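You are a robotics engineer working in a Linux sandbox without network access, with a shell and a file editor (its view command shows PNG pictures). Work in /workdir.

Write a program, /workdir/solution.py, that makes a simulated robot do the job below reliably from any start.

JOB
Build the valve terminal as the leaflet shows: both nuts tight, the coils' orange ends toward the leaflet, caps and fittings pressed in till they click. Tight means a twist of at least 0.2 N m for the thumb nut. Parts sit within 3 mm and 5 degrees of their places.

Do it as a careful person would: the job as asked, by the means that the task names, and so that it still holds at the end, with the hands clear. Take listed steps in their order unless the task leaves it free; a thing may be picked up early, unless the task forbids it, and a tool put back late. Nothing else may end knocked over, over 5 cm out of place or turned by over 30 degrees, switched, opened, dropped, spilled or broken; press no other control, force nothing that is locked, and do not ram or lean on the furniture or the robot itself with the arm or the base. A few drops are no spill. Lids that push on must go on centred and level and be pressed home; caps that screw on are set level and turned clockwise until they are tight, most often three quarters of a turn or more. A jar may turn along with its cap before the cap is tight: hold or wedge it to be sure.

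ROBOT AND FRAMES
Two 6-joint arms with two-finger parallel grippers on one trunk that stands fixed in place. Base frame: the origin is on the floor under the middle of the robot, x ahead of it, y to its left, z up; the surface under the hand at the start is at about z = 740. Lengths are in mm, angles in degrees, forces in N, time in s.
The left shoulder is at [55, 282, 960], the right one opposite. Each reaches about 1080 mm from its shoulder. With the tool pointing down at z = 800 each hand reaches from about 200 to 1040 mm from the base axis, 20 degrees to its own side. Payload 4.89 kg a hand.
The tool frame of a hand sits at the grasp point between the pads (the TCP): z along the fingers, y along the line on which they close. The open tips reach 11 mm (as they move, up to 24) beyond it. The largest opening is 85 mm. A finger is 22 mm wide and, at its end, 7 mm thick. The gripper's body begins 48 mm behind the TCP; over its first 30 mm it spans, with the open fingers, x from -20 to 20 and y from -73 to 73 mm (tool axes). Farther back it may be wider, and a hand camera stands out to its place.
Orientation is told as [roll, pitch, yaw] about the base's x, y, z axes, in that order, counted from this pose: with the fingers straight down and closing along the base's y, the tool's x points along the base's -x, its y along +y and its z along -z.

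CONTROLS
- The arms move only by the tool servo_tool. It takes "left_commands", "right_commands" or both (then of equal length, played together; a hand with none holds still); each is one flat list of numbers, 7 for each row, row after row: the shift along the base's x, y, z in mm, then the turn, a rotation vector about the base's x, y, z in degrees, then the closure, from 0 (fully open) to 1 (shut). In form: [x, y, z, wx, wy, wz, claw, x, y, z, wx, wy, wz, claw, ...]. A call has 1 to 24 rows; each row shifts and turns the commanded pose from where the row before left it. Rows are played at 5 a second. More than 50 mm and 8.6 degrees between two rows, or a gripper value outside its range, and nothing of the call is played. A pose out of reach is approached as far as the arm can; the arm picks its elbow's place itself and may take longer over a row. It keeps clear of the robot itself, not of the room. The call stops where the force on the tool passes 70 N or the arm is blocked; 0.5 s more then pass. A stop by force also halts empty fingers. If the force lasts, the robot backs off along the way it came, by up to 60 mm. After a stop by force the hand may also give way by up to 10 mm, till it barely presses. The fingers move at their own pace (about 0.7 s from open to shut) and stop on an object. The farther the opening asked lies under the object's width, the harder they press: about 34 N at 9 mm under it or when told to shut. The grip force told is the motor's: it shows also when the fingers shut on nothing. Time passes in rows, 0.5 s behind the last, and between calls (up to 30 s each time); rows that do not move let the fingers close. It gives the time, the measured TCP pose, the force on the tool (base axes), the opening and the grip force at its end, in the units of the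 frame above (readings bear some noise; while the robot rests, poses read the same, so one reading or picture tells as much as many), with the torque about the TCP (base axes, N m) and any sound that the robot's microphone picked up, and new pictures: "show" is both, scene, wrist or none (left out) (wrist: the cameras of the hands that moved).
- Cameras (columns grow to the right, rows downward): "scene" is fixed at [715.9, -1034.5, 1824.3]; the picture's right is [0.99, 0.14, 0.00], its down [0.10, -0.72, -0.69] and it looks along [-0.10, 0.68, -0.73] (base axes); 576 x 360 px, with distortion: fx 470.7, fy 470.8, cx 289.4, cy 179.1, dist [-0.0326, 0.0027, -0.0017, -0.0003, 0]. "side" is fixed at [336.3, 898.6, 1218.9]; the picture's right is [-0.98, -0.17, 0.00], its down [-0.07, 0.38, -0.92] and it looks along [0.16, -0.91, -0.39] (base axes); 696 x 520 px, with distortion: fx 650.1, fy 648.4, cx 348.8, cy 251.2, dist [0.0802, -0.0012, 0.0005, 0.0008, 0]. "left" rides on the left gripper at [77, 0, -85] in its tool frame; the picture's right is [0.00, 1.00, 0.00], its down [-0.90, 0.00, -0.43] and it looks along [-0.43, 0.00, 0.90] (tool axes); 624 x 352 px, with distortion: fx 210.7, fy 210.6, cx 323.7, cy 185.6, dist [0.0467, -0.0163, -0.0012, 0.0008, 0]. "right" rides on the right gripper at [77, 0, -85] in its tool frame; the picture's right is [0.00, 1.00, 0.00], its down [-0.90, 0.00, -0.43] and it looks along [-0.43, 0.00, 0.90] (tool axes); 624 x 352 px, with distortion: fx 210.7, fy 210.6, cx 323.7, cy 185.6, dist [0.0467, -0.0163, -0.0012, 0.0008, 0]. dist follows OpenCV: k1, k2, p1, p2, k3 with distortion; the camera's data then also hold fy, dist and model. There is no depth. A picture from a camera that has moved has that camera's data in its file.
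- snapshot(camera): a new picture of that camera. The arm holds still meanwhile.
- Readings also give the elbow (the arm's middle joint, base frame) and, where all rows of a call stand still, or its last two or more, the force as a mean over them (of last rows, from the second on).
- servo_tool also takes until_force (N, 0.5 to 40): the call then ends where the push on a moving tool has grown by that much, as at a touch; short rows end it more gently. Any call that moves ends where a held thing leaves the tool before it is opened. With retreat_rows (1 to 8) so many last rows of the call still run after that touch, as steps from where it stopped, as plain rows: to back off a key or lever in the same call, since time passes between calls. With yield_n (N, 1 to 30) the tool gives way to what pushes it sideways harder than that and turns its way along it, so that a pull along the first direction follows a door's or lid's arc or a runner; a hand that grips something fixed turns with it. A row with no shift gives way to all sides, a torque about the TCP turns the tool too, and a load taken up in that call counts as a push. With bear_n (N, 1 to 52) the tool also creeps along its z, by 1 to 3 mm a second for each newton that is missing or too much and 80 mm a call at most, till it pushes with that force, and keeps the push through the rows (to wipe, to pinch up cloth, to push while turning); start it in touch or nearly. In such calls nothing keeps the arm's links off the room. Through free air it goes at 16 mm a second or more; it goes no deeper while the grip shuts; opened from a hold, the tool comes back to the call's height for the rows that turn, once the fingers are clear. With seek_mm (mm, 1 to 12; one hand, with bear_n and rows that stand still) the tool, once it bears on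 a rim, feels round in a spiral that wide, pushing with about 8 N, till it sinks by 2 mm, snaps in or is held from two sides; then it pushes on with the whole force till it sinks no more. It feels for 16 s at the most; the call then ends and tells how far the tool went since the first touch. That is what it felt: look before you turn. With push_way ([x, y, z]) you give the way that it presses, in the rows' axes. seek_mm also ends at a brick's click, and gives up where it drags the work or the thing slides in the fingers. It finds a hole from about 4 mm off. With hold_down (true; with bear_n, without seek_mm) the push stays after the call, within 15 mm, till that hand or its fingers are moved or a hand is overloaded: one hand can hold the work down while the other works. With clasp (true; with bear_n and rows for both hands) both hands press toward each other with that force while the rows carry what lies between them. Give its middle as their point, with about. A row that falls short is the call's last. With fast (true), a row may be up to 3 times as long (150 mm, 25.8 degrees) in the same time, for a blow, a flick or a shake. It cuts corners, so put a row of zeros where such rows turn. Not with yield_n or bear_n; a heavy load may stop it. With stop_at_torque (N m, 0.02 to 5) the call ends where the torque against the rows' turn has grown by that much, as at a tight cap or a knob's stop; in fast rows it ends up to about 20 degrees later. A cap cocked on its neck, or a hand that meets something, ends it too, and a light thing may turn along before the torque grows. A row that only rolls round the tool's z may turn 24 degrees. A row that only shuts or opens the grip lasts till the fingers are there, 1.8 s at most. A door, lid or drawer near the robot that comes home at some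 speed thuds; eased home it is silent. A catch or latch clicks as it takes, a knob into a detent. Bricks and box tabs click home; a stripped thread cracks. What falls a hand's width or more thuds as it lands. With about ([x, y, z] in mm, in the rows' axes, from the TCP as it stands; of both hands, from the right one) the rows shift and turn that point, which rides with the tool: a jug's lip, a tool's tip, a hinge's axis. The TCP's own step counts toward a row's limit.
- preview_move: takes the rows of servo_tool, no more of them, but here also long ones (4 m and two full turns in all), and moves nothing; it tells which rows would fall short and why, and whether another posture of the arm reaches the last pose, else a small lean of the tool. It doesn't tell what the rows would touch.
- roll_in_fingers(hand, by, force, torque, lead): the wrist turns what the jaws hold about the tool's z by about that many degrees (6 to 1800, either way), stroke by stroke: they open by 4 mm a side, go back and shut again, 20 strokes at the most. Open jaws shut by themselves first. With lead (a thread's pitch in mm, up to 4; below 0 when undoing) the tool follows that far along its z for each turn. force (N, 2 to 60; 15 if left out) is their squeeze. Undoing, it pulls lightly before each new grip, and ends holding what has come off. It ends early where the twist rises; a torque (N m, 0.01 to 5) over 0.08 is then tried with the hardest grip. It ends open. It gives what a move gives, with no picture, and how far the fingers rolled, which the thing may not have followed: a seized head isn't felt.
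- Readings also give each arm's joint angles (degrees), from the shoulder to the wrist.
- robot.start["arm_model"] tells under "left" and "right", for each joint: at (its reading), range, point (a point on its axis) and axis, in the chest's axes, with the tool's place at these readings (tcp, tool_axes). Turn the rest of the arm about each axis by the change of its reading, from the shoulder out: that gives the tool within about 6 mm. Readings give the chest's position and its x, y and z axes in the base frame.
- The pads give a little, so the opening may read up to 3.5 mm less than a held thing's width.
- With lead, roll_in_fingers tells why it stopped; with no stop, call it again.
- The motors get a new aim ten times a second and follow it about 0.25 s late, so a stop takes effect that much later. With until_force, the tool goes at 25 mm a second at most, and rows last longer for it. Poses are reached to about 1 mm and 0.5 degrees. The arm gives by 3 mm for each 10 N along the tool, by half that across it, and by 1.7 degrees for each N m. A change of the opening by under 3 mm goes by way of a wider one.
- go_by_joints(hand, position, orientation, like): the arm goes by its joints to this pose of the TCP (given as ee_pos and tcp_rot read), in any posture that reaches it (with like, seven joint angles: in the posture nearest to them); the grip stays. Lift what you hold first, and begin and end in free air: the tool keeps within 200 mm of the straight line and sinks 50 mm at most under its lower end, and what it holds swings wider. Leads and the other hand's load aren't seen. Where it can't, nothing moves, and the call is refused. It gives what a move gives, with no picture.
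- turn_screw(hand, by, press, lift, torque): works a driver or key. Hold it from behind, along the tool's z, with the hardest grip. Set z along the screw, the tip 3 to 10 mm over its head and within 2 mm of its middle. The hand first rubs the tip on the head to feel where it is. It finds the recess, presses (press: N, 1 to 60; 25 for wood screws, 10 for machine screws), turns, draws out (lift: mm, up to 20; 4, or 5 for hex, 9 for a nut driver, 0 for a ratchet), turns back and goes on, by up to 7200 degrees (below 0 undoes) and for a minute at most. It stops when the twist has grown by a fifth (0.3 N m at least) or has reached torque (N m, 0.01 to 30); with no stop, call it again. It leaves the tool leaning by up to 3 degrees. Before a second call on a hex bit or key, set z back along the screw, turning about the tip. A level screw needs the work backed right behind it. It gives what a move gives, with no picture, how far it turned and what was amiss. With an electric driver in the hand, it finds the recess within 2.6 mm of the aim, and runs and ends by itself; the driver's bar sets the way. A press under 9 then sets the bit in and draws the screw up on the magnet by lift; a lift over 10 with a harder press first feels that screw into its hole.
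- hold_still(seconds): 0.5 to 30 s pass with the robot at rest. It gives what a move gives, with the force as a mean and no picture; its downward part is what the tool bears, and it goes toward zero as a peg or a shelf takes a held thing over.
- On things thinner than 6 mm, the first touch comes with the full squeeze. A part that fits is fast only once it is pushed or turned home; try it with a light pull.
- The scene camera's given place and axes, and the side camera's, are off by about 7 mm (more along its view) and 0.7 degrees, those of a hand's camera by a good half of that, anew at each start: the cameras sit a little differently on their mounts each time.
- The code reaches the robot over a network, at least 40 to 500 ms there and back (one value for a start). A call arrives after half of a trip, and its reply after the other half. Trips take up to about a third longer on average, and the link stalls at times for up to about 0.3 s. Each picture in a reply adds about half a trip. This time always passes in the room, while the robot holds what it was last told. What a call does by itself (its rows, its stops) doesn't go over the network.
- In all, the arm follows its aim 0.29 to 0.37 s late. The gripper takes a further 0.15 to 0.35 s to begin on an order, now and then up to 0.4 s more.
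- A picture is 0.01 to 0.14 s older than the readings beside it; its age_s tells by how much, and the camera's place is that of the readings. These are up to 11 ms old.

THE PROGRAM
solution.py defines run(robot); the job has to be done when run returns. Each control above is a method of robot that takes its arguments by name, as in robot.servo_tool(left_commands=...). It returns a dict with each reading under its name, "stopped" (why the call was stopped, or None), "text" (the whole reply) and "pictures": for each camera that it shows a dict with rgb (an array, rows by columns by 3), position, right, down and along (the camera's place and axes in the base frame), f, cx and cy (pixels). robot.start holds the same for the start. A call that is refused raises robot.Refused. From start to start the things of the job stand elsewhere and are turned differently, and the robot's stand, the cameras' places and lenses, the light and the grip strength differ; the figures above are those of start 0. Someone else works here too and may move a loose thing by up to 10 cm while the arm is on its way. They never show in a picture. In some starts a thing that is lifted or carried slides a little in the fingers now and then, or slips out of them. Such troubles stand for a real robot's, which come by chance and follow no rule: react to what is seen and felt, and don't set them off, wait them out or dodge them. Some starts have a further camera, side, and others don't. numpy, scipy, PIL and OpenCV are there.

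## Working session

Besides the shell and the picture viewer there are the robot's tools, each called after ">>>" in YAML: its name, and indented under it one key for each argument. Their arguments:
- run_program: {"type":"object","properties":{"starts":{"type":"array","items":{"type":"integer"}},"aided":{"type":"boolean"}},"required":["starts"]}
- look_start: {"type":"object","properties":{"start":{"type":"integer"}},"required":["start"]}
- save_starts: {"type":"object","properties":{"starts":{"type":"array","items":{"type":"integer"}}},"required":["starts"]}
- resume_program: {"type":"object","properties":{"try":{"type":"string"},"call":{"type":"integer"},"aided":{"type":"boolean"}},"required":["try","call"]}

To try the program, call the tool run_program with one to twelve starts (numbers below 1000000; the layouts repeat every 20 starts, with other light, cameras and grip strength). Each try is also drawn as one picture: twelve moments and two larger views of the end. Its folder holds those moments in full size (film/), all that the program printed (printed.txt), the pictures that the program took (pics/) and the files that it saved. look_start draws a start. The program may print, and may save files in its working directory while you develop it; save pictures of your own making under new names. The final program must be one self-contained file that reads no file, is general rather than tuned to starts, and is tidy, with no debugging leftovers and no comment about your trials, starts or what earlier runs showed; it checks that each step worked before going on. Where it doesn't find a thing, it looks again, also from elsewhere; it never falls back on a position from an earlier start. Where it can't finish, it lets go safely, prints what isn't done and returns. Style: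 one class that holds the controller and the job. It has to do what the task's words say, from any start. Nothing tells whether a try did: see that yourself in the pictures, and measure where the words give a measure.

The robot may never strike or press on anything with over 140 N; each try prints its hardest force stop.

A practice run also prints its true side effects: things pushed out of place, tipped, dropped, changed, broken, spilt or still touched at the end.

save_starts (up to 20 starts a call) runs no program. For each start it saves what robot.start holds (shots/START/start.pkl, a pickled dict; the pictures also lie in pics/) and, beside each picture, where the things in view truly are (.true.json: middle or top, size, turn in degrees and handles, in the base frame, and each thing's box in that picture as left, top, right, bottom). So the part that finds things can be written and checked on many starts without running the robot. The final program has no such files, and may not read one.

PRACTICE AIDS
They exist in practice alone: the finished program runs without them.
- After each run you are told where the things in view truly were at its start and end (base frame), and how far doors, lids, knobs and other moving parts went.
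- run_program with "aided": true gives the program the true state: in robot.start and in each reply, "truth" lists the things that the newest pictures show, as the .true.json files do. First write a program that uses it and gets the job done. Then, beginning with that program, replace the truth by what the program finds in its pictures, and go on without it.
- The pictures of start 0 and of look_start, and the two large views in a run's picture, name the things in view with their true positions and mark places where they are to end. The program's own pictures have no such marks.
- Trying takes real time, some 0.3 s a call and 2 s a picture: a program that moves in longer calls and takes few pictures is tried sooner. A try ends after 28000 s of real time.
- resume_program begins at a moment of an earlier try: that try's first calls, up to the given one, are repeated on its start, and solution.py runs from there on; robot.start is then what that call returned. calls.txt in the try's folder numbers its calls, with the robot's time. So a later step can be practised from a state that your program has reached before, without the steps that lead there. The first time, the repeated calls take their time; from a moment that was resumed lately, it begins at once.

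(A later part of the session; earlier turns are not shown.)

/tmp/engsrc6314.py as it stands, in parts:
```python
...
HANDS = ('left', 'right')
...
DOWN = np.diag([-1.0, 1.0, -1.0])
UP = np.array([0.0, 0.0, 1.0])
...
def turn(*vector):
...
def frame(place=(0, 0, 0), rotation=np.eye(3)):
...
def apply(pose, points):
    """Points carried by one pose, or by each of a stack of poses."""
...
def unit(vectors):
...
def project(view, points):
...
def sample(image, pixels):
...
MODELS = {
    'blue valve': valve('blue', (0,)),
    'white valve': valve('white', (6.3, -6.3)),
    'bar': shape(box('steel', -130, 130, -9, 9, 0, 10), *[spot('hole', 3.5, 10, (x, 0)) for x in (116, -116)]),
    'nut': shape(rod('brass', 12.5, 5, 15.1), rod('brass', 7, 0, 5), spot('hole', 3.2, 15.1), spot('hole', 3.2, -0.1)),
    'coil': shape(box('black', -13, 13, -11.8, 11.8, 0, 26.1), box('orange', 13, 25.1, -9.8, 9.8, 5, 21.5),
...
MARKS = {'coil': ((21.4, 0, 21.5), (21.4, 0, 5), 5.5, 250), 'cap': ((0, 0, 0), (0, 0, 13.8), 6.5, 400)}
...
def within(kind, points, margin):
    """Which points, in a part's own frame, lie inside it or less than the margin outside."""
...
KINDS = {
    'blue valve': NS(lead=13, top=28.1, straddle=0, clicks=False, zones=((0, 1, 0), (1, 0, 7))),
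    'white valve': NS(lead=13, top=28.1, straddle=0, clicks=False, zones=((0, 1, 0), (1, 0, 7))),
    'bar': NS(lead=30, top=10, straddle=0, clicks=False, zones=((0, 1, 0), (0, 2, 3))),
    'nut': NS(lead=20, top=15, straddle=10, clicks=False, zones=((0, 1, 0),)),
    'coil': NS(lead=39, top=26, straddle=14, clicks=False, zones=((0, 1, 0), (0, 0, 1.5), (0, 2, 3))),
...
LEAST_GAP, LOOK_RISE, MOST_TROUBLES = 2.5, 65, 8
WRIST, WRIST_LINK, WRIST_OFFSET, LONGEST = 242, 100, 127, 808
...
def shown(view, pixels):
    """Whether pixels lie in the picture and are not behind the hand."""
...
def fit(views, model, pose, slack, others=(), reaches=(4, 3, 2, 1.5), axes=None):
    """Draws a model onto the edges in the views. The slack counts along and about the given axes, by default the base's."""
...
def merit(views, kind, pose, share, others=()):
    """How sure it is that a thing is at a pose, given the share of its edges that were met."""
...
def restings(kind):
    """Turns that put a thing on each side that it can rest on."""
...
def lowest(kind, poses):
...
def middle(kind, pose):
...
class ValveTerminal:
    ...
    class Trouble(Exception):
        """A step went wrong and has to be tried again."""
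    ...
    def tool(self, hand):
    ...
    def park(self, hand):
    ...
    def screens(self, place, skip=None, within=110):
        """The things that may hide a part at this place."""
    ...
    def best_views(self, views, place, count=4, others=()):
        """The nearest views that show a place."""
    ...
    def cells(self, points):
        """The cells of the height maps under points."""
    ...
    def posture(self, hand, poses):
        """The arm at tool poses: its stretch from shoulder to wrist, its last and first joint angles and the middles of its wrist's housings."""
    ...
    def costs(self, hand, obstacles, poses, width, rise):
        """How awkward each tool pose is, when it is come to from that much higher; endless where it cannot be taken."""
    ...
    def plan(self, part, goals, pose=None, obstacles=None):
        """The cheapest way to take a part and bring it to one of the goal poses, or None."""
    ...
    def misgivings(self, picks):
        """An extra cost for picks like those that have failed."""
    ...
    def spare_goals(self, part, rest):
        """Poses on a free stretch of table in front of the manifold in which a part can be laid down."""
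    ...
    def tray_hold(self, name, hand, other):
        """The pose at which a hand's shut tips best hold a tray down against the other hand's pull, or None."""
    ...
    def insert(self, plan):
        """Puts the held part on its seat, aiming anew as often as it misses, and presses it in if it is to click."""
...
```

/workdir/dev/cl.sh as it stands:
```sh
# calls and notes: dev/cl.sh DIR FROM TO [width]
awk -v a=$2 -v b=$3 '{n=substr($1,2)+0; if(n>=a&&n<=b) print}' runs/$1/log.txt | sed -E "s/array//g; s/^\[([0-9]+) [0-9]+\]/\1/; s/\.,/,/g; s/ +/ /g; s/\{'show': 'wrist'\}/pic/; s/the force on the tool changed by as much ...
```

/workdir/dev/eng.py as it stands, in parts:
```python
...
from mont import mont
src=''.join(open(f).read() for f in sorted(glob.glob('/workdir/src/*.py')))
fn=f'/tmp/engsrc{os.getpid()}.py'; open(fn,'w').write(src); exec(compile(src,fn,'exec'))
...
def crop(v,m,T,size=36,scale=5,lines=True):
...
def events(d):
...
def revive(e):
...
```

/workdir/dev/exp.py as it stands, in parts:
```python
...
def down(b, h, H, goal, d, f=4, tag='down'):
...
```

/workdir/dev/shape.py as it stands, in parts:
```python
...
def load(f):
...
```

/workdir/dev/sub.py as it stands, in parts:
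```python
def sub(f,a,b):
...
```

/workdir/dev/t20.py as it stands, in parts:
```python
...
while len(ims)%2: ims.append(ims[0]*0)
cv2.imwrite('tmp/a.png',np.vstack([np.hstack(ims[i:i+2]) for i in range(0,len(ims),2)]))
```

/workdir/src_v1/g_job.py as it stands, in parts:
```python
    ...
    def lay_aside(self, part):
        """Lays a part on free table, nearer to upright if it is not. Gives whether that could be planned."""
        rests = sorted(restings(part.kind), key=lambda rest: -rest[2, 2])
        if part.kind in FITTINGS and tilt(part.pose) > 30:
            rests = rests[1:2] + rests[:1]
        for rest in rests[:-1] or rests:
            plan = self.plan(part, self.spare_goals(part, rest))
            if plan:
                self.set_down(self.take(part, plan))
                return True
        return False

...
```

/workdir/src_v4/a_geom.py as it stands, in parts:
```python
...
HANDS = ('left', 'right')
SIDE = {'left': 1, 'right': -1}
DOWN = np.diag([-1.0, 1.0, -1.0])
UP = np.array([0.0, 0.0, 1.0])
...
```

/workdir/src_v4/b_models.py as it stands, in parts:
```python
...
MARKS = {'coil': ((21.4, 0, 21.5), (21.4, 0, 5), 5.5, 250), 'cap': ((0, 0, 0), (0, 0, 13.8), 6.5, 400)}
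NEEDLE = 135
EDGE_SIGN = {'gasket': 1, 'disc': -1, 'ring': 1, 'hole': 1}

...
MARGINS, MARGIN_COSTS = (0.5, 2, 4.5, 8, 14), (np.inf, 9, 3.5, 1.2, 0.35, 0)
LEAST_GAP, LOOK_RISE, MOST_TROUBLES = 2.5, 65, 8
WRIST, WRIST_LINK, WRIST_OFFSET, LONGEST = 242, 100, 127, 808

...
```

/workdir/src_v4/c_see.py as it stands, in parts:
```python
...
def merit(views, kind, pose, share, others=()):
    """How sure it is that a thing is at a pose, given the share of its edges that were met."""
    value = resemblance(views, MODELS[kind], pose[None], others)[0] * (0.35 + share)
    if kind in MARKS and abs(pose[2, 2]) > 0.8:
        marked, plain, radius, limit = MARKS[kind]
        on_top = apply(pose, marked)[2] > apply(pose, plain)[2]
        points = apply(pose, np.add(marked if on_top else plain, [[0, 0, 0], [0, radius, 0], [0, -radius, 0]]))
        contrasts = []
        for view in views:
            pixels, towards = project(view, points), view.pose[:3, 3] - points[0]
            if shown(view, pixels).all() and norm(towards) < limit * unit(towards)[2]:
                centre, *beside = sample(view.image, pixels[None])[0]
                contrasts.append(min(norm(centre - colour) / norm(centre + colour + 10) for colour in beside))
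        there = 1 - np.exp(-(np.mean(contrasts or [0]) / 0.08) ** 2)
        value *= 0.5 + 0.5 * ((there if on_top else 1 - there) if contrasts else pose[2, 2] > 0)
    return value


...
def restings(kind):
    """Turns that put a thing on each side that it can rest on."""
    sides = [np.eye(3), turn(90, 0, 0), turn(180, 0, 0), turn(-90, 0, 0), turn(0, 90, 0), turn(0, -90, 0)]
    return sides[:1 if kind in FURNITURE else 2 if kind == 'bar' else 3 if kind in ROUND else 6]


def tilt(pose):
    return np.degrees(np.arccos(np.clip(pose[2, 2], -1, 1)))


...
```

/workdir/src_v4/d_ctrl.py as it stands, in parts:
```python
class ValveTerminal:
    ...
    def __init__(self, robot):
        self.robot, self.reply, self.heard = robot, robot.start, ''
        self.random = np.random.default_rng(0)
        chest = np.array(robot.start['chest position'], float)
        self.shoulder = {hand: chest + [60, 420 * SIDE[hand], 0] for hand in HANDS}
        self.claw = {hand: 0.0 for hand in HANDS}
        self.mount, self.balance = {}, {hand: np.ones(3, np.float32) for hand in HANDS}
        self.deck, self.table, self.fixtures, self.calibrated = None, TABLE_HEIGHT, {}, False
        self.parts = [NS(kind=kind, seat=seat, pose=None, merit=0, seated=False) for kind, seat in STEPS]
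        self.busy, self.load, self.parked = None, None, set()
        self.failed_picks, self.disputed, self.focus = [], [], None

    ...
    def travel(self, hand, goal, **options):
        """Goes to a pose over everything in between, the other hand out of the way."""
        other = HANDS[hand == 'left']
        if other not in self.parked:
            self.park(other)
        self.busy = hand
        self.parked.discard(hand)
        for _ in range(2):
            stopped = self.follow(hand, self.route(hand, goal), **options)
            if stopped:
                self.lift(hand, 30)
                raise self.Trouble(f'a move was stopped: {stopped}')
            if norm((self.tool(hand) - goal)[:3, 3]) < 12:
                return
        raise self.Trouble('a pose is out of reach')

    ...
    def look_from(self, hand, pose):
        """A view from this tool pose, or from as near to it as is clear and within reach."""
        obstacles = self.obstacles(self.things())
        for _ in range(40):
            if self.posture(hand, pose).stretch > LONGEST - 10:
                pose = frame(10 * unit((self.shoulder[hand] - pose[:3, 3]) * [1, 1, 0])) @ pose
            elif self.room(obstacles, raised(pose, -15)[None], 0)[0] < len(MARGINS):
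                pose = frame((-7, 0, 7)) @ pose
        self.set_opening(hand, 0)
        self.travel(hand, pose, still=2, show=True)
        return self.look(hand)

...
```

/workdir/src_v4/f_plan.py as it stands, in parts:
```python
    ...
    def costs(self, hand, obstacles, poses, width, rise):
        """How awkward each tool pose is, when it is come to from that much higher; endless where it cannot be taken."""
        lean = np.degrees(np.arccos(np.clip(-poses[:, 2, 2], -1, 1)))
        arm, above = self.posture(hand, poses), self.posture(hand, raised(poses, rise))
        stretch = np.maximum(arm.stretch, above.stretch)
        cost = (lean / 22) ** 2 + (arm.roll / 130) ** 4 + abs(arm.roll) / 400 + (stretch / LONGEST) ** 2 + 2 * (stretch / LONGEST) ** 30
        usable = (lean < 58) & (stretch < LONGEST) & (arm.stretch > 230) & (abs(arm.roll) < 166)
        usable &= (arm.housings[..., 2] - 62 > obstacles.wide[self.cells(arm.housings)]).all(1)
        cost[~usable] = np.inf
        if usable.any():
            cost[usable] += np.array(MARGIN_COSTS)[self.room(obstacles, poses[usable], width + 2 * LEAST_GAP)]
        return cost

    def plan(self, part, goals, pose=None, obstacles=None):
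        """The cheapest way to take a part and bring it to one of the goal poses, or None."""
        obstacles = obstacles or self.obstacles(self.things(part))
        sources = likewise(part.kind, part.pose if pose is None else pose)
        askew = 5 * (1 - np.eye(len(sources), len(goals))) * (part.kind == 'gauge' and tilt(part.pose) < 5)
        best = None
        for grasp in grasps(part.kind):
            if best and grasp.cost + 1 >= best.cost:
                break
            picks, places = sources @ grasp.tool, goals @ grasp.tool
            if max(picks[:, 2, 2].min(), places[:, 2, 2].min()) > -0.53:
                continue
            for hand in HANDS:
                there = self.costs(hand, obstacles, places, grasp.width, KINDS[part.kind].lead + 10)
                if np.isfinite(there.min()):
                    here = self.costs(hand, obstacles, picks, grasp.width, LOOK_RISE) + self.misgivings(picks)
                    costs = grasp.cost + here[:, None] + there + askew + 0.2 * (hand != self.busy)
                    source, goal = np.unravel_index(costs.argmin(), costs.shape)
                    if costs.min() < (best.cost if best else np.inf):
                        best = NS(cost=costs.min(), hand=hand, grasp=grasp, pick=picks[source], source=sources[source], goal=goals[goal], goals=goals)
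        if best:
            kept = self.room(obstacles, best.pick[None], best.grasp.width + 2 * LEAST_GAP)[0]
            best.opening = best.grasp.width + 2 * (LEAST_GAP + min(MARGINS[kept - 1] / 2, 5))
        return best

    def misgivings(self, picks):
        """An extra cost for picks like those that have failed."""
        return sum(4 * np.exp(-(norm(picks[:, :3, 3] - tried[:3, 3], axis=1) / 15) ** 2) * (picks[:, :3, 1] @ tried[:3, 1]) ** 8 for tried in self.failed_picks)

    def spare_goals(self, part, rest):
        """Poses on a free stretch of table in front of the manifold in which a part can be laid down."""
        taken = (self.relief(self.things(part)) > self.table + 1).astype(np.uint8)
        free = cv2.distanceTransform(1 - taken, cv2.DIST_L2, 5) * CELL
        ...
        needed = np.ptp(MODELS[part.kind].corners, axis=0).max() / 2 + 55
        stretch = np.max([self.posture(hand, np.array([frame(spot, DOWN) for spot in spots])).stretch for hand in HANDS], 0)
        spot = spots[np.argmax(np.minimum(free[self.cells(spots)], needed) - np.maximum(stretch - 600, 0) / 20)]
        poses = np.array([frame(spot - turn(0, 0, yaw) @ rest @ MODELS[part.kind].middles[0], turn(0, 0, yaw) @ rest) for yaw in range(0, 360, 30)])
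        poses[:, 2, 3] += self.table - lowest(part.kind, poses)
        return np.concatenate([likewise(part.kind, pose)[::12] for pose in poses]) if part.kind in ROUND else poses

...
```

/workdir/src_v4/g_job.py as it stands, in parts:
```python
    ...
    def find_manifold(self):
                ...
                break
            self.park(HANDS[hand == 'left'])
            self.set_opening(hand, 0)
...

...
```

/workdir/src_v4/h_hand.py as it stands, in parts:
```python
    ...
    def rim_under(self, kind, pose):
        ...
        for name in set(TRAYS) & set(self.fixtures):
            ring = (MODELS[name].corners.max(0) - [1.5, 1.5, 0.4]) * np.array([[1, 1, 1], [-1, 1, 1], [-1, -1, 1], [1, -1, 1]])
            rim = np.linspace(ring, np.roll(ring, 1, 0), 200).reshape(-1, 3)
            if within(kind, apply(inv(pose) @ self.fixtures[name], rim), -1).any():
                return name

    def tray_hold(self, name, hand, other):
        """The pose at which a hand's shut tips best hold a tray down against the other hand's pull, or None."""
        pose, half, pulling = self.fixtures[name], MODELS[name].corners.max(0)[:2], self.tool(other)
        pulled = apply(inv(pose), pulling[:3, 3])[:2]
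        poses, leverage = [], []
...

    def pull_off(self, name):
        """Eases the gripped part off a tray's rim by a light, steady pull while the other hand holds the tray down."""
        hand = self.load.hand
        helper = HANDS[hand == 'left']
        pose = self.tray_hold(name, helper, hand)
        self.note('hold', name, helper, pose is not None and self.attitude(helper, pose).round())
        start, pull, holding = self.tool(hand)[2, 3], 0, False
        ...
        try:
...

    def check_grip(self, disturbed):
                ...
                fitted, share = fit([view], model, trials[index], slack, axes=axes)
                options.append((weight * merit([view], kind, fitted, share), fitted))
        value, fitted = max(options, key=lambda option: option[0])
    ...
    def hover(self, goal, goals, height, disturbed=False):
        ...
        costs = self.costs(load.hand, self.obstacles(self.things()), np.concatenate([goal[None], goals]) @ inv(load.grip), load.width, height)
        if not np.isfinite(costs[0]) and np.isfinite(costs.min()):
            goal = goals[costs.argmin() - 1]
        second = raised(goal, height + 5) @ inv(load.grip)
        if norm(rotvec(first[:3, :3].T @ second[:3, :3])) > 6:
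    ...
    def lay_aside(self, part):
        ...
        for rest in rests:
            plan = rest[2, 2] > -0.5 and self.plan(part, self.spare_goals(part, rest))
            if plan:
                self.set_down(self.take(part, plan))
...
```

```bash
cd /workdir; ls -d runs/01[4-8]* runs/020*; for d in runs/01[5-8]_start11; do echo $d; head -c 1800 $d/printed.txt; done; tail -30 dev/x3.py; bash dev/cl.sh 019_start11 228 270 110 | grep -v "^[0-9]* pull" | tail -32
```

```text
runs/014_start11
runs/015_start11
runs/016_start11
runs/017_start11
runs/018_start11
runs/020_start24
runs/015_start11
[863.6, -31.8, 773.9] [-0.1, -0.1, 80.5] F [3.2, 0.2, -0.5] T [0.01, -0.1, -0.06] w 25.9 L [-9.2, 0.6, 35.5] 769.6 
[862.7, -31.8, 774.1] [-2.7, -0.5, 80.8] F [6.1, 0.4, -0.7] T [0.01, 0.08, 0.17] w 25.9 L [-9.5, 0.8, 36.6] 769.6 
[861.6, -32.0, 774.8] [-5.4, -1.3, 80.6] F [4.8, 0.8, -1.8] T [0.02, 0.16, 0.03] w 26.3 L [-10.0, 0.3, 36.0] 769.6 
[860.4, -31.9, 775.0] [-8.5, -1.5, 80.7] F [5.1, 1.7, -1.6] T [0.03, 0.16, 0.08] w 26.9 L [-9.8, 0.9, 36.4] 769.6 
[859.1, -31.9, 775.4] [-11.8, -1.9, 80.8] F [9.7, 0.1, -0.1] T [0.05, 0.06, 0.02] w 26.9 L [-9.5, 0.8, 36.0] 769.6 
[857.4, -32.0, 776.0] [-14.7, -2.5, 80.9] F [10.2, 2.9, -1.3] T [0.07, 0.03, 0.02] w 27.3 L [-10.7, 0.5, 36.9] 769.6 
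[856.0, -31.9, 776.3] [-17.7, -2.9, 81.0] F [8.2, 1.3, -5.1] T [0.03, 0.11, 0.0] w 27.3 L [-10.1, 0.2, 36.7] 769.6 
[850.8, -29.8, 782.3] [-20.7, -3.5, 81.2] F [-8.0, 3.2, 7.9] T [0.03, 0.07, 0.02] w 0.0 L [1.2, 1.7, 34.6] 769.5 
[849.7, -30.0, 781.6] [-23.6, -4.1, 81.6] F [-2.0, 4.1, 4.7] T [0.06, 0.03, 0.05] w 0.0 L [0.7, 1.0, 34.0] 769.5 
[848.4, -30.3, 781.1] [-26.6, -4.6, 81.6] F [-3.1, 1.9, 3.2] T [0.01, 0.02, 0.0] w 0.0 L [0.9, 1.0, 35.4] 769.5 
[848.6, -30.7, 781.6] [-26.5, -4.5, 81.6] F [-1.9, 1.7, -0.3] T [0.02, -0.01, -0.01] w 0.0 L [1.8, 1.4, 36.0] 769.5 stopped in row 4 (right hand): the held 
[849.3, -29.9, 783.3] [-26.5, -4.5, 81.6] F [-0.3, 0.5, -0.1] T [0.02, 0.01, -0.01] w 0.0 L [1.2, 1.7, 34.1] 769.5 
[849.4, -30.3, 786.6] [-26.6, -4.5, 81.6] F [-0.5, -0.3, -0.4] T [0.0, 0.01, 0.02] w 0.0 L [1.2, 1.6, 36.3] 769.5 
[848.9, -30.7, 789.2] [-26.6, -4.5, 81.6] F [-0.1, -0.1, -0.2] T [-0.01, 0.03, 0.01] w 0.0 L [1.2, 1.4, 35.2] 769.5 
[849.5, -30.3, 792.4] [-26.6, -4.5, 81.6] F [0.2, -0.3, -0.5] T [0.06, -0.02, 0.01] w 0.0 L [1.4, 1.6, 34.6] 769.5 
runs/016_start11
[863.7, -31.8, 773.9] F [4.3, 0.9, -3.9] T [0.03, -0.13, -0.06] w 25.9 L [-9.5, 0.6, 35.7] 
[863.7, -31.8, 773.9] F [4.7, 0.5, -5.8] T [0.03, -0.12, 0.0] w 25.9 L [-9.6, 1.1, 36.3] 
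[863.6, -31.8, 774.0] F [6.5, 1.8, -6.8] T [0.05, -0.14, -0.01] w 25.9 L [-10.2, 0.6, 36.5] 
[863.6, -31.9, 774.1] F [6.3, 1.0, -9.8] T [0.05, -0.18, 0.03] w 25.9 L [-10.1, 0.2, 36.5] 
[863.4, -32.0, 774.2] F [7.1, 0.4, -12.0] T [0.04, -0.12, 0.02] w 25.9 L [-9.6, 0.4, 37.4] 
[863.1, -32.4, 775.5] F [5.7, 1.0, -12.2] T [0.05, -0.13, 0.03] w 25.9 L [-10.4, 0.5, 36.5] 
[863.1, -32.4, 775.6] F [3.3, 0.3, -9.2] T [0.01, -0.01, 0.05] w 25.9 L [-10.7, 0.4, 36.9] 
[863.7, -32.2, 774.9] F [0.4, -0.3, 0.9] T [0.03, -0.02, 0.03] w 38.5 L [-10.0, -0.3, 35.9] 
[864.8, -30.9, 805.7] F [0.6, 0.3, -0.8] T [0.02, -0.03, 0.01] w 38.5 L [-8.7, -0.8, 36.0] 
[864.9, -31.2, 805.7] F [0.0, 0.7, -0.3] T [0.0, 0.0, 0.01] w 0.0 L [-8.3, 0.7, 35.7] 
[880.6, -32.6, 795.8] F [0.2, -0.6, 0.2] T [0.01, -0.02, -0.03] w 0.0 L [-8.9, 0.0, 35.9] 
[881.2, -31.5, 794.7] F [0.6, -0.3, 0.5] T [0.02, -0.02, -0.01] w 0.0 L [-8.9, -0.6, 35.8] 
[881.7, -31.7, 783.8] F [0.0, 0.1, 1.3] T [-0.01, 0.0, -0.03] w 0.0 L [-8.5, 0.7, 36.1] stopped in row 3 (right hand): the force
[881.8, -31.6, 783.2] F [-1.5, -1.0, 19.5] T [-0.1, 0.12, 0.02] w 0.0 L [-7.1, -0.5, 34.3] 
[882.0, -31.5, 782.7] F [-2.6, -2.0, 35.8] T [-0.21, 0.25, -0.02] w 0.0 L [-6.9, 0.1, 34.0] 
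[883.8, -31.6, 783.1] F [-0.5, 0.2, 8.4] T [-0.06, 0.02, 0.03] w 0.0 L [-3.4, 2.6, 6.7] stopped in row 4 (right hand): the force
[864.3, -31.5, 828.2] F [0.2, 0.3, 0.0] T [0.0, 0.02, 0.01] w 0.0 L [-0.9, -0.6, 5.3] 
runs/017_start11
[863.6, -31.8, 773.9] [-0.1, -0.1, 80.5] F [3.2, 0.2, -0.5] T [0.01, -0.1, -0.06] w 25.9 L [-9.3, 0.6, 35.5] [817.0, 82.4, 769.6] 
[863.6, -31.8, 773.9] [-0.1, -0.2, 80.5] F [3.9, 0.5, -1.8] T [0.02, -0.11, -0.06] w 25.9 L [-9.2, 0.8, 36.3] [817.0, 82.4, 769.6] 
[863.7, -31.8, 773.9] [-0.1, -0.2, 80.5] F [5.1, 0.6, -5.2] T [0.04, -0.11, 0.02] w 25.9 L [-9.2, 0.3, 36.1] [817.0, 82.4, 769.6] 
[863.7, -31.8, 774.0] [0.0, -0.1, 80.6] F [5.7, 0.7, -8.1] T [0.05, -0.18, 0.01] w 25.9 L [-10.0, 0.2, 36.5] [817.1, 82.4, 769.6] 
[863.6, -31.9, 774.1] [0.0, -0.1, 80.6] F [7.0, 1.6, -10.2] T [0.03, -0.11, 0.03] w 25.9 L [-9.3, 0.5, 37.3] [817.1, 82.4, 769.6] 
[863.2, -32.1, 774.2] [0.1, -0.1, 80.6] F [5.6, 1.1, -11.0] T [0.06, -0.12, 0.03] w 25.9 L [-9.6, 0.5, 37.2] [816.9, 82.3, 769.6] 
[862.8, -32.5, 775.9] [0.1, 0.0, 80.7] F [6.5, 1.5, -12.7] T [0.04, -0.08, 0.05] w 25.9 L [-9.5, 0.4, 35.2] [816.8, 82.1, 769.6] 
[862.8, -32.7, 776.8] [0.1, 0.0, 80.6] F [6.3, -0.2, -15.5] T [0.0, -0.13, 0.01] w 25.9 L [-9.5, 1.0, 35.5] [816.8, 82.1, 769.6] 
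[862.8, -32.7, 777.7] [0.3, 0.1, 80.6] F [2.6, 0.6, -14.9] T [-0.01, -0.06, 0.0] w 25.9 L [-9.2, 0.8, 34.5] [816.8, 82.1, 769.6] 
[863.0, -32.5, 779.5] [0.3, 0.1, 80.6] F [2.7, 0.0, -15.7] T [-0.01, -0.1, 0.03] w 25.9 L [-9.1, 0.1, 35.5] [816.8, 82.1, 769.6] 
[862.9, -32.6, 780.7] [0.1, 0.1, 80.6] F [4.5, -0.3, -14.9] T [-0.03, -0.14, 0.03] w 25.9 L [-9.7, 0.1, 35.4] [816.8, 82.1, 769.6] 
[862.6, -31.3, 793.9] [-0.3, -0.2, 80.6] F [0.4, 0.7, 2.1] T [-0.03, 0.02, 0.01] w 0.0 L [-4.9, -0.1, 32.0] [817.5, 82.2, 769.3] 
[862.4, -31.9, 791.0] [0.1, -0.1, 80.6] F [0.1, 0.4, -0.8] T [-0.01, 0.05, 0.04] w 0.0 L [-5.9, -0.4, 32.7] [817.4, 82.2, 769.3] stopped in row 1 (right hand): the held thing left the tool;
[862.2, -31.5, 791.5] [0.1, -0.1, 80.6] Fruns/018_start11
go [863.1, -32.2, 774.1] F [7.0, -0.8, -12.0] w 25.9 L 36.5  [([863.0, -33.0, 752.0], -174.0, 0, [745.0, 760.0])]
hold [862.9, -32.4, 775.6] F [5.0, 0.4, -9.4] w 25.9 L 36.3  
hold [862.8, -32.6, 777.1] F [3.7, 0.8, -8.1] w 25.9 L 36.5  
hold [862.3, -32.3, 782.2] F [1.0, 0.2, -0.5] w 25.9 L 35.8  
go [862.8, -31.6, 781.7] F [0.1, 0.8, -0.3] w 25.9 L 35.4  [([863.0, -32.0, 761.0], -174.0, 1, [753.0, 768.0])]
go [863.1, -31.9, 781.7] F [0.1, -0.5, 0.5] w 38.3 L 36.2  
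go [865.1, -31.4, 800.0] F [-0.1, 0.4, -0.3] w 38.3 L 35.2  [([863.0, -32.0, 757.0], -175.0, 0, [750.0, 765.0])]
go [865.3, -31.8, 800.0] F [-0.6, 0.3, -0.8] w 0.0 L 34.9  
go [881.5, -33.4, 795.3] F [-0.8, 0.1, 0.1] w 0.0 L 35.7  
go [882.5, -31.6, 795.4] F [-0.5, -0.6, -0.1] w 0.0 L 35.6  
go [881.1, -31.2, 774.0] F [-0.9, -0.2, 0.4] w 0.0 L 35.1  
go [880.7, -30.5, 763.7] F [-6.7, -2.4, 24.1] w 0.0 L 32.9  
go [880.7, -30.5, 763.7] F [-14.3, -4.4, 45.0] w 0.0 L 34.1  
hold [880.8, -30.5, 763.7] F [-13.5, -3.8, 45.0] w 0.0 L 33.7  
hold [881.0, -30.5, 763.7] F [-13.2, -3.6, 44.9] w 0.0 L 33.8  
hold [881.1, -30.5, 763.7] F [-12.5, -4.6, 44.0] w 0.0 L 33.7  
hold [881.3, -30.8, 763.9] F [-11.4, -3.6, 43.5] w 0.0 L 34.1  
go [863.9, -32.6, 803.5] F [0.3, -1.0, -0.2] w 0.0 L 36.2  [([844.0, -31.0, 751.0], -179.0, 0, [744.0, 759.0])]
import numpy as np
def run(robot):
    S = {'r': robot.start}
    def go(rows, claw=1, quiet=False, **k):
        r = S['r'] = robot.servo_tool(right_commands=[float(x) for row in rows for x in (*row, claw)], **k)
        if not quiet: print(r['right_ee_pos'], r['right_tcp_rot'][2], 'F', r['right_force'], 'T', r['right_torque'][2], 'w', r['right_grip_width'], r['right_finger_force'], (r['stopped'] or '')[:110])
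        return r
    Z = [[0] * 6]
    def back(to=100):
        go(Z, .55, True); a = to - S['r']['right_tcp_rot'][2]; n = int(abs(a) / 20) + 1
        go([[0, 0, 0, 0, 0, a / n]] * n + Z, .55, True)
        for _ in range(2): go([[*(np.array([535.5, -44, 832.5]) - S['r']['right_ee_pos']) * .8, 0, 0, 0]] + Z, .55, True)
        go(Z)
    back()
    for i in range(5): go([[0, 0, 0, 0, 0, -8]] * 5, stop_at_torque=.25)
    back()
    for i in range(3): go([[0, 0, 0, 0, 0, -4]] * 10, stop_at_torque=.25)
    back()
    for i in range(12): go([[0, 0, 0, 0, 0, -4]] * 2)
    back()
    for t in (.22, .26, .3, .34):
        go([[0, 0, 0, 0, 0, -3]] * 12, stop_at_torque=t); go(Z, .55, True); go(Z, 1, True)
 #246 1132s r servo 4 {'bear_n': 10, 'push_way': [0, 0, -1], 'seek_mm': 2.5} [637.7, -124.5, 843.7] [0.3, 6.7,
246 sought nut [1.6 3. ] 
 #247 1133s r servo 4 [637.4, -124.3, 859.6] [0.3, 6.7, 15.0] F [-0.6, 0.3, -0.8] w 26.1 ['stops so far: 1, th
 #248 1135s r servo 5 pic [639.6, -124.8, 861.5] [0.2, 7.3, 15.0] F [-1.1, 0.6, -0.7] w 26.1 ['stops so far: 1
248 in hand nut 0.6 0.6 [0.7 0. 0. ] 0.0
 #249 1137s r servo 2 [639.5, -124.9, 856.5] [-0.1, 6.9, 14.9] F [-0.1, 0.8, -1.0] w 26.1 ['stops so far: 1, t
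 #250 1138s r servo 2 [640.8, -124.2, 855.9] [-0.1, 6.9, 14.9] F [0.4, 0.5, 0.1] w 26.1 ['stops so far: 1, the
 #251 1139s r servo 2 [639.6, -125.1, 855.1] [0.2, 7.3, 15.0] F [-0.7, 0.2, -0.9] w 26.1 ['stops so far: 1, th
 #252 1140s r servo 2 [639.6, -125.1, 855.0] [0.2, 7.3, 15.0] F [0.6, 0.9, -0.9] w 26.1 ['stops so far: 1, the
 #253 1141s r servo 1 [640.2, -125.3, 860.8] [0.2, 7.4, 15.0] F [0.7, 0.6, 0.3] w 26.1 ['stops so far: 1, the 
 #254 1143s r servo 2 [640.4, -125.2, 860.8] [-0.1, 6.9, 14.9] F [0.5, -0.4, -0.2] w 26.1 ['stops so far: 1, t
 #255 1144s r servo 2 [639.4, -125.1, 860.7] [-0.1, 6.9, 14.9] F [0.3, -0.2, -0.8] w 26.1 ['stops so far: 1, t
 #256 1145s r servo 2 [640.6, -124.3, 860.2] [-0.2, 7.4, 15.3] F [-0.3, -0.5, -0.5] w 26.1 ['stops so far: 1, 
 #257 1146s r servo 2 [640.8, -124.4, 860.1] [0.2, 7.1, 14.9] F [0.6, -0.6, -0.9] w 26.1 ['stops so far: 1, th
 #258 1148s r servo 10 {uf4} [639.1, -123.9, 849.4] [0.1, 7.3, 14.9] F [-0.7, 0.2, -0.7] w 26.1 ['stops so far
258 lowered nut 8.8 
 #259 1155s r servo 4 {'bear_n': 10, 'push_way': [0, 0, -1], 'seek_mm': 3.0} [639.1, -125.5, 844.4] [1.2, 6.6,
259 sought nut [0.8 3.8] 
 #260 1161s r servo 4 {'bear_n': 10, 'push_way': [0, 0, -1], 'seek_mm': 3.0} [638.8, -125.7, 844.3] [1.5, 5.7,
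260 sought nut [0.7 3.6] 
 #261 1163s r servo 4 [638.9, -126.4, 860.8] [1.5, 5.7, 15.7] F [1.3, -0.2, -0.3] w 26.2 ['stops so far: 1, th
 #262 1165s r servo 5 pic [640.3, -124.5, 859.4] [0.1, 7.1, 15.0] F [-0.7, -0.8, -0.4] w 26.2 ['stops so far: 
262 in hand nut 0.5 0.61 [-1. 0.1 3.1] 4.1
 #263 1166s r servo 2 [637.6, -125.1, 859.1] [-0.1, 2.9, 14.9] F [-0.4, -0.5, -0.6] w 26.2 ['stops so far: 1, 
 #264 1167s r servo 1 [638.3, -125.1, 863.6] [-0.1, 2.9, 15.0] F [-0.1, -0.2, -1.1] w 26.2 ['stops so far: 1, 
 #265 1168s r servo 2 [638.3, -125.1, 864.5] [-0.1, 2.9, 15.0] F [-0.1, -0.2, -0.3] w 26.2 ['stops so far: 1, 
 #266 1170s r servo 2 [638.3, -125.1, 864.4] [-0.1, 2.9, 15.0] F [-0.1, 0.2, 0.1] w 26.2 ['stops so far: 1, th
 #267 1171s r servo 2 [639.4, -125.7, 864.2] [0.2, 3.4, 15.0] F [1.7, 0.7, -0.4] w 25.6 ['stops so far: 1, the
 #268 1172s r servo 2 [638.9, -124.2, 863.9] [-0.1, 2.9, 15.0] F [-0.2, 0.7, -0.1] w 25.6 ['stops so far: 1, t
 #269 1174s r servo 10 {uf4} [639.0, -125.8, 852.9] [-0.1, 3.0, 15.0] F [0.3, 0.2, 0.3] w 0.1 ['stops so far: 
269 PRINT Trouble: the nut slipped out of the fingers.
 #270 1176s r servo 4 [639.1, -126.1, 893.0] [0.0, 2.9, 15.0] F [0.0, 0.0, -0.2] w 0.1 ['stops so far: 1, the 
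```

```bash
cd /workdir; cat dev/sub.py; python3 - <<'E'
import sys; sys.path.insert(0,'dev')
from sub import sub
# kinematics
sub('b_', "WRIST, WRIST_LINK, WRIST_OFFSET, LONGEST = 242, 100, 127, 808", "WRIST, WRIST_LINK, WRIST_OFFSET, SHORTEST, LONGEST, SHOULDER_ROOM = 242, 100, 127, 235, 808, 300")
sub('f_', """        stretch = np.maximum(arm.stretch, above.stretch)
        cost = (lean / 22) ** 2 + (arm.roll / 130) ** 4 + abs(arm.roll) / 400 + (stretch / LONGEST) ** 2 + 2 * (stretch / LONGEST) ** 30
        usable = (lean < 58) & (stretch < LONGEST) & (arm.stretch > 230) & (abs(arm.roll) < 166)
""", """        stretch, fold = np.maximum(arm.stretch, above.stretch) / LONGEST, SHORTEST / np.minimum(arm.stretch, above.stretch)
        cost = (lean / 22) ** 2 + (arm.roll / 130) ** 4 + abs(arm.roll) / 400 + stretch ** 2 + 2 * stretch ** 30 + 2 * fold ** 8
        usable = (lean < 58) & (stretch < 1) & (fold < 1) & (abs(arm.roll) < 166)
        usable &= (norm((arm.housings - self.shoulder[OTHER[hand]])[..., :2], axis=2) > SHOULDER_ROOM).all(1)
""")
sub('a_', "SIDE = {'left': 1, 'right': -1}\n", "SIDE, OTHER = {'left': 1, 'right': -1}, {'left': 'right', 'right': 'left'}\n")
sub('d_', """        other = HANDS[hand == 'left']
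        if other not in self.parked:
            self.park(other)
""", """        if OTHER[hand] not in self.parked:
            self.park(OTHER[hand])
""")
sub('g_', "self.park(HANDS[hand == 'left'])", "self.park(OTHER[hand])")
sub('h_', """        hand = self.load.hand
        helper = HANDS[hand == 'left']
        pose = self.tray_hold(name, helper, hand)
""", """        hand, helper = self.load.hand, OTHER[self.load.hand]
        pose = self.tray_hold(name, helper)
""")
sub('h_', "def tray_hold(self, name, hand, other):", "def tray_hold(self, name, hand):")
sub('h_', "        pose, half, pulling = self.fixtures[name], MODELS[name].corners.max(0)[:2], self.tool(other)\n", "        other = OTHER[hand]\n        pose, half, pulling = self.fixtures[name], MODELS[name].corners.max(0)[:2], self.tool(other)\n")
sub('d_', """        raise self.Trouble('a pose is out of reach')""", """        self.failed_poses.append(goal)
        raise self.Trouble('a pose is out of reach')""")
sub('d_', """            if self.posture(hand, pose).stretch > LONGEST - 10:
                pose = frame(10 * unit((self.shoulder[hand] - pose[:3, 3]) * [1, 1, 0])) @ pose
""", """            stretch, outward = self.posture(hand, pose).stretch, unit((pose[:3, 3] - self.shoulder[hand]) * [1, 1, 0])
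            if not SHORTEST < stretch < LONGEST - 10:
                pose = frame(outward * (10 if stretch <= SHORTEST else -10)) @ pose
""")
sub('f_', """                there = self.costs(hand, obstacles, places, grasp.width, KINDS[part.kind].lead + 10)
""", """                there = self.costs(hand, obstacles, places, grasp.width, KINDS[part.kind].lead + 10) + self.misgivings(places)
""")
sub('f_', """    def misgivings(self, picks):
        \"\"\"An extra cost for picks like those that have failed.\"\"\"
        return sum(4 * np.exp(-(norm(picks[:, :3, 3] - tried[:3, 3], axis=1) / 15) ** 2) * (picks[:, :3, 1] @ tried[:3, 1]) ** 8 for tried in self.failed_picks)
""", """    def misgivings(self, poses):
        \"\"\"An extra cost for tool poses like those that have failed.\"\"\"
        return sum(4 * np.exp(-(norm(poses[:, :2, 3] - tried[:2, 3], axis=1) / 15) ** 2) * (poses[:, :3, 1] @ tried[:3, 1]) ** 8 for tried in self.failed_poses)
""")
import glob
for f in glob.glob('src/*.py'):
    s=open(f).read(); open(f,'w').write(s.replace('failed_picks','failed_poses'))
# spare spots
sub('f_', """        \"\"\"Poses on a free stretch of table in front of the manifold in which a part can be laid down.\"\"\"""",
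"""        \"\"\"Poses on free table before the manifold in which a part can be laid down, its top to one side, where the hands can lean in.\"\"\"""")
sub('f_', """        stretch = np.max([self.posture(hand, np.array([frame(spot, DOWN) for spot in spots])).stretch for hand in HANDS], 0)
        spot = spots[np.argmax(np.minimum(free[self.cells(spots)], needed) - np.maximum(stretch - 600, 0) / 20)]
        poses = np.array([frame(spot - turn(0, 0, yaw) @ rest @ MODELS[part.kind].middles[0], turn(0, 0, yaw) @ rest) for yaw in range(0, 360, 30)])
        poses[:, 2, 3] += self.table - lowest(part.kind, poses)
""", """        spot = spots[np.argmax(np.minimum(free[self.cells(spots)], needed) - norm((spots[:, :2] - HANDY_SPOT) / [6, 14], axis=1))]
        turns = [turn(0, 0, yaw) @ rest for yaw in range(0, 360, 30)]
        poses = np.array([frame(spot - way @ MODELS[part.kind].middles[0], way) for way in turns if abs(way[0, 2]) < abs(way[1, 2]) + 0.01])
        poses[:, 2, 3] += self.table - lowest(part.kind, poses)
""")
sub('b_', "LEAST_GAP, LOOK_RISE, MOST_TROUBLES = 2.5, 65, 8", "LEAST_GAP, LOOK_RISE, HANDY_SPOT, MOST_TROUBLES = 2.5, 65, (450, 0), 8")
sub('h_', """            plan = rest[2, 2] > -0.5 and self.plan(part, self.spare_goals(part, rest))
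""", """            plan = self.plan(part, self.spare_goals(part, rest))
""")
# hover
sub('h_', """        if not np.isfinite(costs[0]) and np.isfinite(costs.min()):
            goal = goals[costs.argmin() - 1]
""", """        if not np.isfinite(costs.min()):
            raise self.Trouble(f'there is no room to set the {load.part.kind} down as it is now held')
        if not np.isfinite(costs[0]):
            goal = goals[costs.argmin() - 1]
""")
sub('h_', "options.append((weight * merit([view], kind, fitted, share), fitted))", "options.append((weight * (merit([view], kind, fitted, share) + 0.1), fitted))")
# rim
sub('h_', """            ring = (MODELS[name].corners.max(0) - [1.5, 1.5, 0.4]) * np.array([[1, 1, 1], [-1, 1, 1], [-1, -1, 1], [1, -1, 1]])
            rim = np.linspace(ring, np.roll(ring, 1, 0), 200).reshape(-1, 3)
            if within(kind, apply(inv(pose) @ self.fixtures[name], rim), -1).any():
""", """            ring = (MODELS[name].corners.max(0) - [1.5, 1.5, 0]) * np.array([[1, 1, 1], [-1, 1, 1], [-1, -1, 1], [1, -1, 1]])
            rim = np.linspace(ring, np.roll(ring, 1, 0), 200).reshape(-1, 1, 3) - np.outer((0.4, 1.5, 2.6), UP)
            if within(kind, apply(inv(pose) @ self.fixtures[name], rim), -1).any():
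""")
# rests, flips
sub('c_', """    sides = [np.eye(3), turn(90, 0, 0), turn(180, 0, 0), turn(-90, 0, 0), turn(0, 90, 0), turn(0, -90, 0)]
""", """    upturned = turn(0, -VALVE_SLOPE * ('valve' in kind), 0) @ turn(180, 0, 0)
    sides = [np.eye(3), turn(90, 0, 0), upturned, turn(-90, 0, 0), turn(0, 90, 0), turn(0, -90, 0)]
""")
sub('b_', "NEEDLE = 135\n", "# Parts that look much the same when turned over, and the height about which they do.\nWAISTS = {'coil': 13.1, 'cap': 6.9, 'nut': 10, 'green fitting': 23.8}\nNEEDLE, VALVE_SLOPE = 135, 29.5\n")
sub('c_', """    if kind in MARKS and abs(pose[2, 2]) > 0.8:
        marked, plain, radius, limit = MARKS[kind]
        on_top = apply(pose, marked)[2] > apply(pose, plain)[2]
        points = apply(pose, np.add(marked if on_top else plain, [[0, 0, 0], [0, radius, 0], [0, -radius, 0]]))
        contrasts = []
        for view in views:
            pixels, towards = project(view, points), view.pose[:3, 3] - points[0]
            if shown(view, pixels).all() and norm(towards) < limit * unit(towards)[2]:
                centre, *beside = sample(view.image, pixels[None])[0]
                contrasts.append(min(norm(centre - colour) / norm(centre + colour + 10) for colour in beside))
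        there = 1 - np.exp(-(np.mean(contrasts or [0]) / 0.08) ** 2)
        value *= 0.5 + 0.5 * ((there if on_top else 1 - there) if contrasts else pose[2, 2] > 0)
    return value
""", """    if kind in MARKS:
        marked, plain, radius, limit = MARKS[kind]
        agreement = []
        for place, opposite in ((marked, plain), (plain, marked)):
            points, contrasts = apply(pose, np.add(place, [[0, 0, 0], [0, radius, 0], [0, -radius, 0]])), []
            for view in views:
                pixels, towards = project(view, points), view.pose[:3, 3] - points[0]
                facing = unit(towards) @ unit(points[0] - apply(pose, opposite))
                if shown(view, pixels).all() and facing > max(0.5, norm(towards) / limit):
                    centre, *beside = sample(view.image, pixels[None])[0]
                    contrasts.append(min(norm(centre - colour) / norm(centre + colour + 10) for colour in beside))
            if contrasts:
                agreement.append(abs((place is marked) - np.exp(-(np.mean(contrasts) / 0.08) ** 2)))
        value *= 0.5 + 0.5 * np.mean(agreement or [pose[2, 2] > -0.8])
    return value
""")
sub('c_', """def tilt(pose):""", """def turned_over(kind, pose):
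    return pose @ frame((0, 0, 2 * WAISTS[kind]), turn(180, 0, 0))


def tilt(pose):""")
E
python3 - <<'E'
exec(open('dev/eng.py').read())
for k in ('blue valve',):
    R=restings(k)[2]; P=apply(frame(rotation=R),MODELS[k].corners); o=np.argsort(P[:,2]); print(MODELS[k].corners[o[:8]], P[o[:8],2])
E
```

```text
def sub(f,a,b):
    f='/workdir/src/'+[x for x in __import__('os').listdir('/workdir/src') if x.startswith(f)][0]
    s=open(f).read(); assert s.count(a)==1,(f,a,s.count(a)); open(f,'w').write(s.replace(a,b))
[[ 21.5    0.    63.  ]
 [-40.    13.    28.1 ]
 [-40.   -13.    28.1 ]
 [ 22.1    2.25  63.  ]
 [ 22.1   -2.25  63.  ]
 [ 23.75   3.9   63.  ]
 [ 23.75  -3.9   63.  ]
 [ 26.     4.5   63.  ]] [-44.25 -44.15 -44.15 -43.95 -43.95 -43.14 -43.14 -42.03]
```

```bash
cd /workdir; cat > dev/t21.py <<'E'
exec(open('dev/eng.py').read())
from collections import defaultdict
R=defaultdict(list)
for run in sys.argv[1:]:
    for e in events(run):
        if e.tag not in ('confirm','inspect','check_grip'): continue
        part=e.load.part if e.tag=='check_grip' else e.args[-1]
        if part.kind not in WAISTS: continue
        j,V=revive(e); k=part.kind
        if not V: continue
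        T=V[0].tool@e.load.grip if e.tag=='check_grip' else part.pose
        others=[] if e.tag=='check_grip' else [o for o in j.screens(T[:3,3]) if norm(o[1]-T)>1e-6]
        if e.tag=='confirm' and not j.best_views(V,middle(k,T),others=others): continue
        T,_=fit(V,MODELS[k],T,[2,2,1,.05,.05,4],others,(6,4,3,2,1.5))
        vals=[]
        for P in (T,turned_over(k,T)):
            P,sh=fit(V,MODELS[k],P,[1,1,1,.05,.05,1],others,(2,1.5)); vals.append(merit(V,k,P,sh,others))
        R[k,e.tag].append((round((vals[1]+.02)/(vals[0]+.02),2),round(vals[0],2),run[9:],e.n,round(tilt(T))))
for k,v in sorted(R.items()):
    v.sort(reverse=True); print(k,len(v),'median',v[len(v)//2][0],v[:6])
E
(python3 dev/t21.py 021_start49 021_start52 021_start53 021_start19 021_start57 > tmp/o1.txt &  python3 dev/t21.py 021_start42 021_start41 021_start46 019_start28 019_start25 > tmp/o2.txt; wait); sed "s/'//g" tmp/o1.txt tmp/o2.txt
```

```text
(cap, check_grip) 32 median 0.61 [(2.71, 0.17, 57, 107, 165), (2.54, 0.17, 49, 125, 166), (2.46, 0.13, 52, 156, 165), (1.24, 0.35, 49, 807, 0), (1.05, 0.35, 57, 516, 0), (1.01, 0.39, 19, 475, 0)]
(cap, confirm) 34 median 0.37 [(0.96, 0.83, 57, 99, 90), (0.91, 0.85, 49, 119, 90), (0.85, 0.73, 52, 148, 90), (0.71, 0.54, 52, 607, 90), (0.61, 0.65, 53, 96, 90), (0.56, 0.67, 49, 816, 180)]
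(cap, inspect) 32 median 0.32 [(0.41, 0.68, 57, 701, 0), (0.39, 0.7, 19, 580, 0), (0.39, 0.65, 19, 439, 0), (0.38, 0.72, 57, 701, 0), (0.37, 0.75, 49, 944, 0), (0.37, 0.57, 53, 589, 0)]
(coil, check_grip) 23 median 0.57 [(1.51, 0.39, 49, 695, 0), (1.51, 0.26, 49, 736, 0), (1.27, 0.35, 53, 496, 90), (1.23, 0.42, 52, 523, 0), (1.14, 0.44, 53, 464, 0), (1.14, 0.33, 49, 721, 0)]
(coil, confirm) 28 median 0.53 [(2.11, 0.32, 49, 730, 90), (1.17, 0.49, 53, 471, 90), (1.09, 0.5, 49, 710, 90), (0.85, 0.56, 52, 514, 0), (0.76, 0.57, 49, 619, 0), (0.66, 0.68, 53, 510, 90)]
(coil, inspect) 32 median 0.54 [(1.98, 0.37, 49, 746, 0), (1.96, 0.33, 49, 944, 0), (0.85, 0.61, 49, 708, 0), (0.79, 0.5, 53, 470, 0), (0.75, 0.54, 49, 729, 0), (0.65, 0.59, 52, 536, 0)]
(green fitting, check_grip) 9 median 0.91 [(1.19, 0.31, 52, 910, 90), (1.17, 0.2, 52, 709, 0), (1.07, 0.19, 52, 746, 0), (1.01, 0.57, 52, 178, 90), (0.91, 0.3, 52, 780, 0), (0.9, 0.35, 52, 822, 0)]
(green fitting, confirm) 8 median 0.7 [(0.98, 0.57, 52, 903, 90), (0.85, 0.64, 52, 704, 90), (0.79, 0.63, 49, 923, 0), (0.7, 0.6, 19, 558, 0), (0.7, 0.57, 57, 671, 0), (0.69, 0.49, 57, 485, 0)]
(green fitting, inspect) 7 median 0.74 [(0.87, 0.17, 52, 865, 0), (0.77, 0.47, 49, 944, 0), (0.77, 0.45, 57, 701, 0), (0.74, 0.45, 19, 580, 0), (0.72, 0.41, 57, 690, 0), (0.64, 0.43, 19, 574, 0)]
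(nut, check_grip) 17 median 0.63 [(1.61, 0.19, 49, 71, 75), (0.95, 0.42, 49, 431, 0), (0.87, 0.49, 49, 89, 180), (0.8, 0.23, 49, 52, 165), (0.7, 0.65, 52, 399, 0), (0.7, 0.63, 57, 309, 0)]
(nut, confirm) 19 median 0.69 [(1.26, 0.42, 49, 64, 0), (1.02, 0.72, 49, 84, 180), (0.98, 0.68, 49, 425, 0), (0.77, 0.41, 52, 35, 0), (0.73, 0.88, 49, 26, 0), (0.72, 0.77, 19, 173, 0)]
(nut, inspect) 27 median 0.74 [(0.93, 0.0, 49, 439, 0), (0.79, 0.65, 49, 944, 0), (0.79, 0.64, 19, 336, 0), (0.78, 0.68, 57, 701, 0), (0.78, 0.64, 19, 580, 0), (0.77, 0.66, 52, 392, 0)]
(cap, check_grip) 30 median 0.59 [(2.84, 0.2, 41, 110, 165), (1.14, 0.41, 41, 530, 0), (1.07, 0.38, 42, 540, 0), (0.9, 0.38, 28, 427, 0), (0.86, 0.6, 41, 580, 105), (0.85, 0.44, 41, 566, 0)]
(cap, confirm) 34 median 0.4 [(1.57, 0.1, 25, 875, 96), (1.06, 0.77, 41, 99, 90), (0.98, 0.4, 25, 472, 90), (0.95, 0.22, 25, 961, 49), (0.94, 0.67, 42, 591, 90), (0.89, 0.63, 46, 120, 90)]
(cap, inspect) 23 median 0.33 [(2.35, 0.0, 25, 381, 0), (0.45, 0.58, 25, 287, 0), (0.39, 0.59, 28, 563, 0), (0.38, 0.6, 28, 563, 0), (0.38, 0.59, 25, 259, 0), (0.37, 0.67, 46, 689, 0)]
(coil, check_grip) 22 median 0.57 [(1.38, 0.39, 41, 515, 0), (1.23, 0.41, 42, 488, 0), (1.19, 0.38, 42, 504, 0), (1.01, 0.38, 28, 336, 0), (0.95, 0.61, 28, 349, 90), (0.92, 0.44, 25, 199, 0)]
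(coil, confirm) 30 median 0.52 [(2.07, 0.32, 28, 344, 180), (1.08, 0.5, 28, 353, 90), (0.6, 0.73, 41, 473, 0), (0.58, 0.56, 28, 326, 180), (0.57, 0.8, 41, 400, 0), (0.56, 0.66, 28, 355, 90)]
(coil, inspect) 28 median 0.52 [(0.95, 0.46, 42, 494, 0), (0.92, 0.48, 42, 511, 0), (0.8, 0.46, 41, 521, 0), (0.75, 0.52, 28, 343, 0), (0.69, 0.67, 25, 205, 0), (0.54, 0.81, 25, 191, 0)]
(green fitting, check_grip) 6 median 0.52 [(1.32, 0.1, 41, 130, 90), (1.28, 0.05, 46, 148, 90), (0.55, 0.44, 25, 355, 0), (0.52, 0.48, 28, 543, 0), (0.51, 0.44, 46, 800, 90), (0.49, 0.51, 46, 1041, 90)]
(green fitting, confirm) 6 median 0.57 [(1.07, 0.53, 46, 793, 90), (0.76, 0.66, 46, 1036, 90), (0.69, 0.44, 41, 121, 0), (0.57, 0.71, 25, 350, 0), (0.53, 0.54, 28, 536, 0), (0.51, 0.46, 46, 139, 0)]
(green fitting, inspect) 3 median 0.71 [(0.74, 0.61, 28, 563, 0), (0.71, 0.69, 25, 365, 0), (0.65, 0.66, 28, 557, 0)]
(nut, check_grip) 12 median 0.57 [(0.71, 0.4, 41, 64, 90), (0.7, 0.71, 28, 207, 0), (0.69, 0.71, 28, 234, 0), (0.65, 0.77, 41, 289, 0), (0.63, 0.85, 42, 351, 0), (0.58, 0.35, 42, 71, 90)]
(nut, confirm) 14 median 0.7 [(1.07, 0.1, 46, 392, 0), (0.73, 0.81, 42, 64, 0), (0.72, 0.78, 46, 475, 0), (0.72, 0.73, 25, 136, 0), (0.71, 0.82, 41, 55, 0), (0.71, 0.75, 28, 200, 0)]
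(nut, inspect) 24 median 0.74 [(0.86, 0.63, 28, 563, 0), (0.82, 0.67, 28, 214, 0), (0.81, 0.62, 28, 224, 0), (0.8, 0.67, 28, 242, 0), (0.79, 0.65, 46, 532, 0), (0.77, 0.74, 25, 159, 0)]
```

```bash
cd /workdir; cat > dev/t22.py <<'E'
exec(open('dev/eng.py').read())
k='green fitting'; D=[]
for run,ns in (('021_start52',(704,709,746,903,910,178)),('021_start46',(793,800,1036,1041,148)),('021_start41',(130,))):
    for e in events(run):
        if e.n in ns and e.tag in ('confirm','check_grip'):
            part=e.load.part if e.tag=='check_grip' else e.args[-1]
            if part.kind!=k: continue
            j,V=revive(e); T=V[0].tool@e.load.grip if e.tag=='check_grip' else part.pose
            D.append((run[9:],e.n,V[0],T))
pickle.dump(D,open('tmp/green.pkl','wb'))
ims=[]
for r,n,v,T in D:
    T,_=fit([v],MODELS[k],T,[2,2,1,3,3,4],(),(6,4,3,2,1.5))
    im=crop(v,MODELS[k],T,size=90,scale=3,lines=True); cv2.putText(im,f'{r} {n}',(4,14),0,.5,(0,255,255),1); ims.append(im)
while len(ims)%4: ims.append(ims[0]*0)
cv2.imwrite('tmp/a.png',np.vstack([np.hstack(ims[i:i+4]) for i in range(0,len(ims),4)]))
E
python3 dev/t22.py
```

```text
(no output)
```

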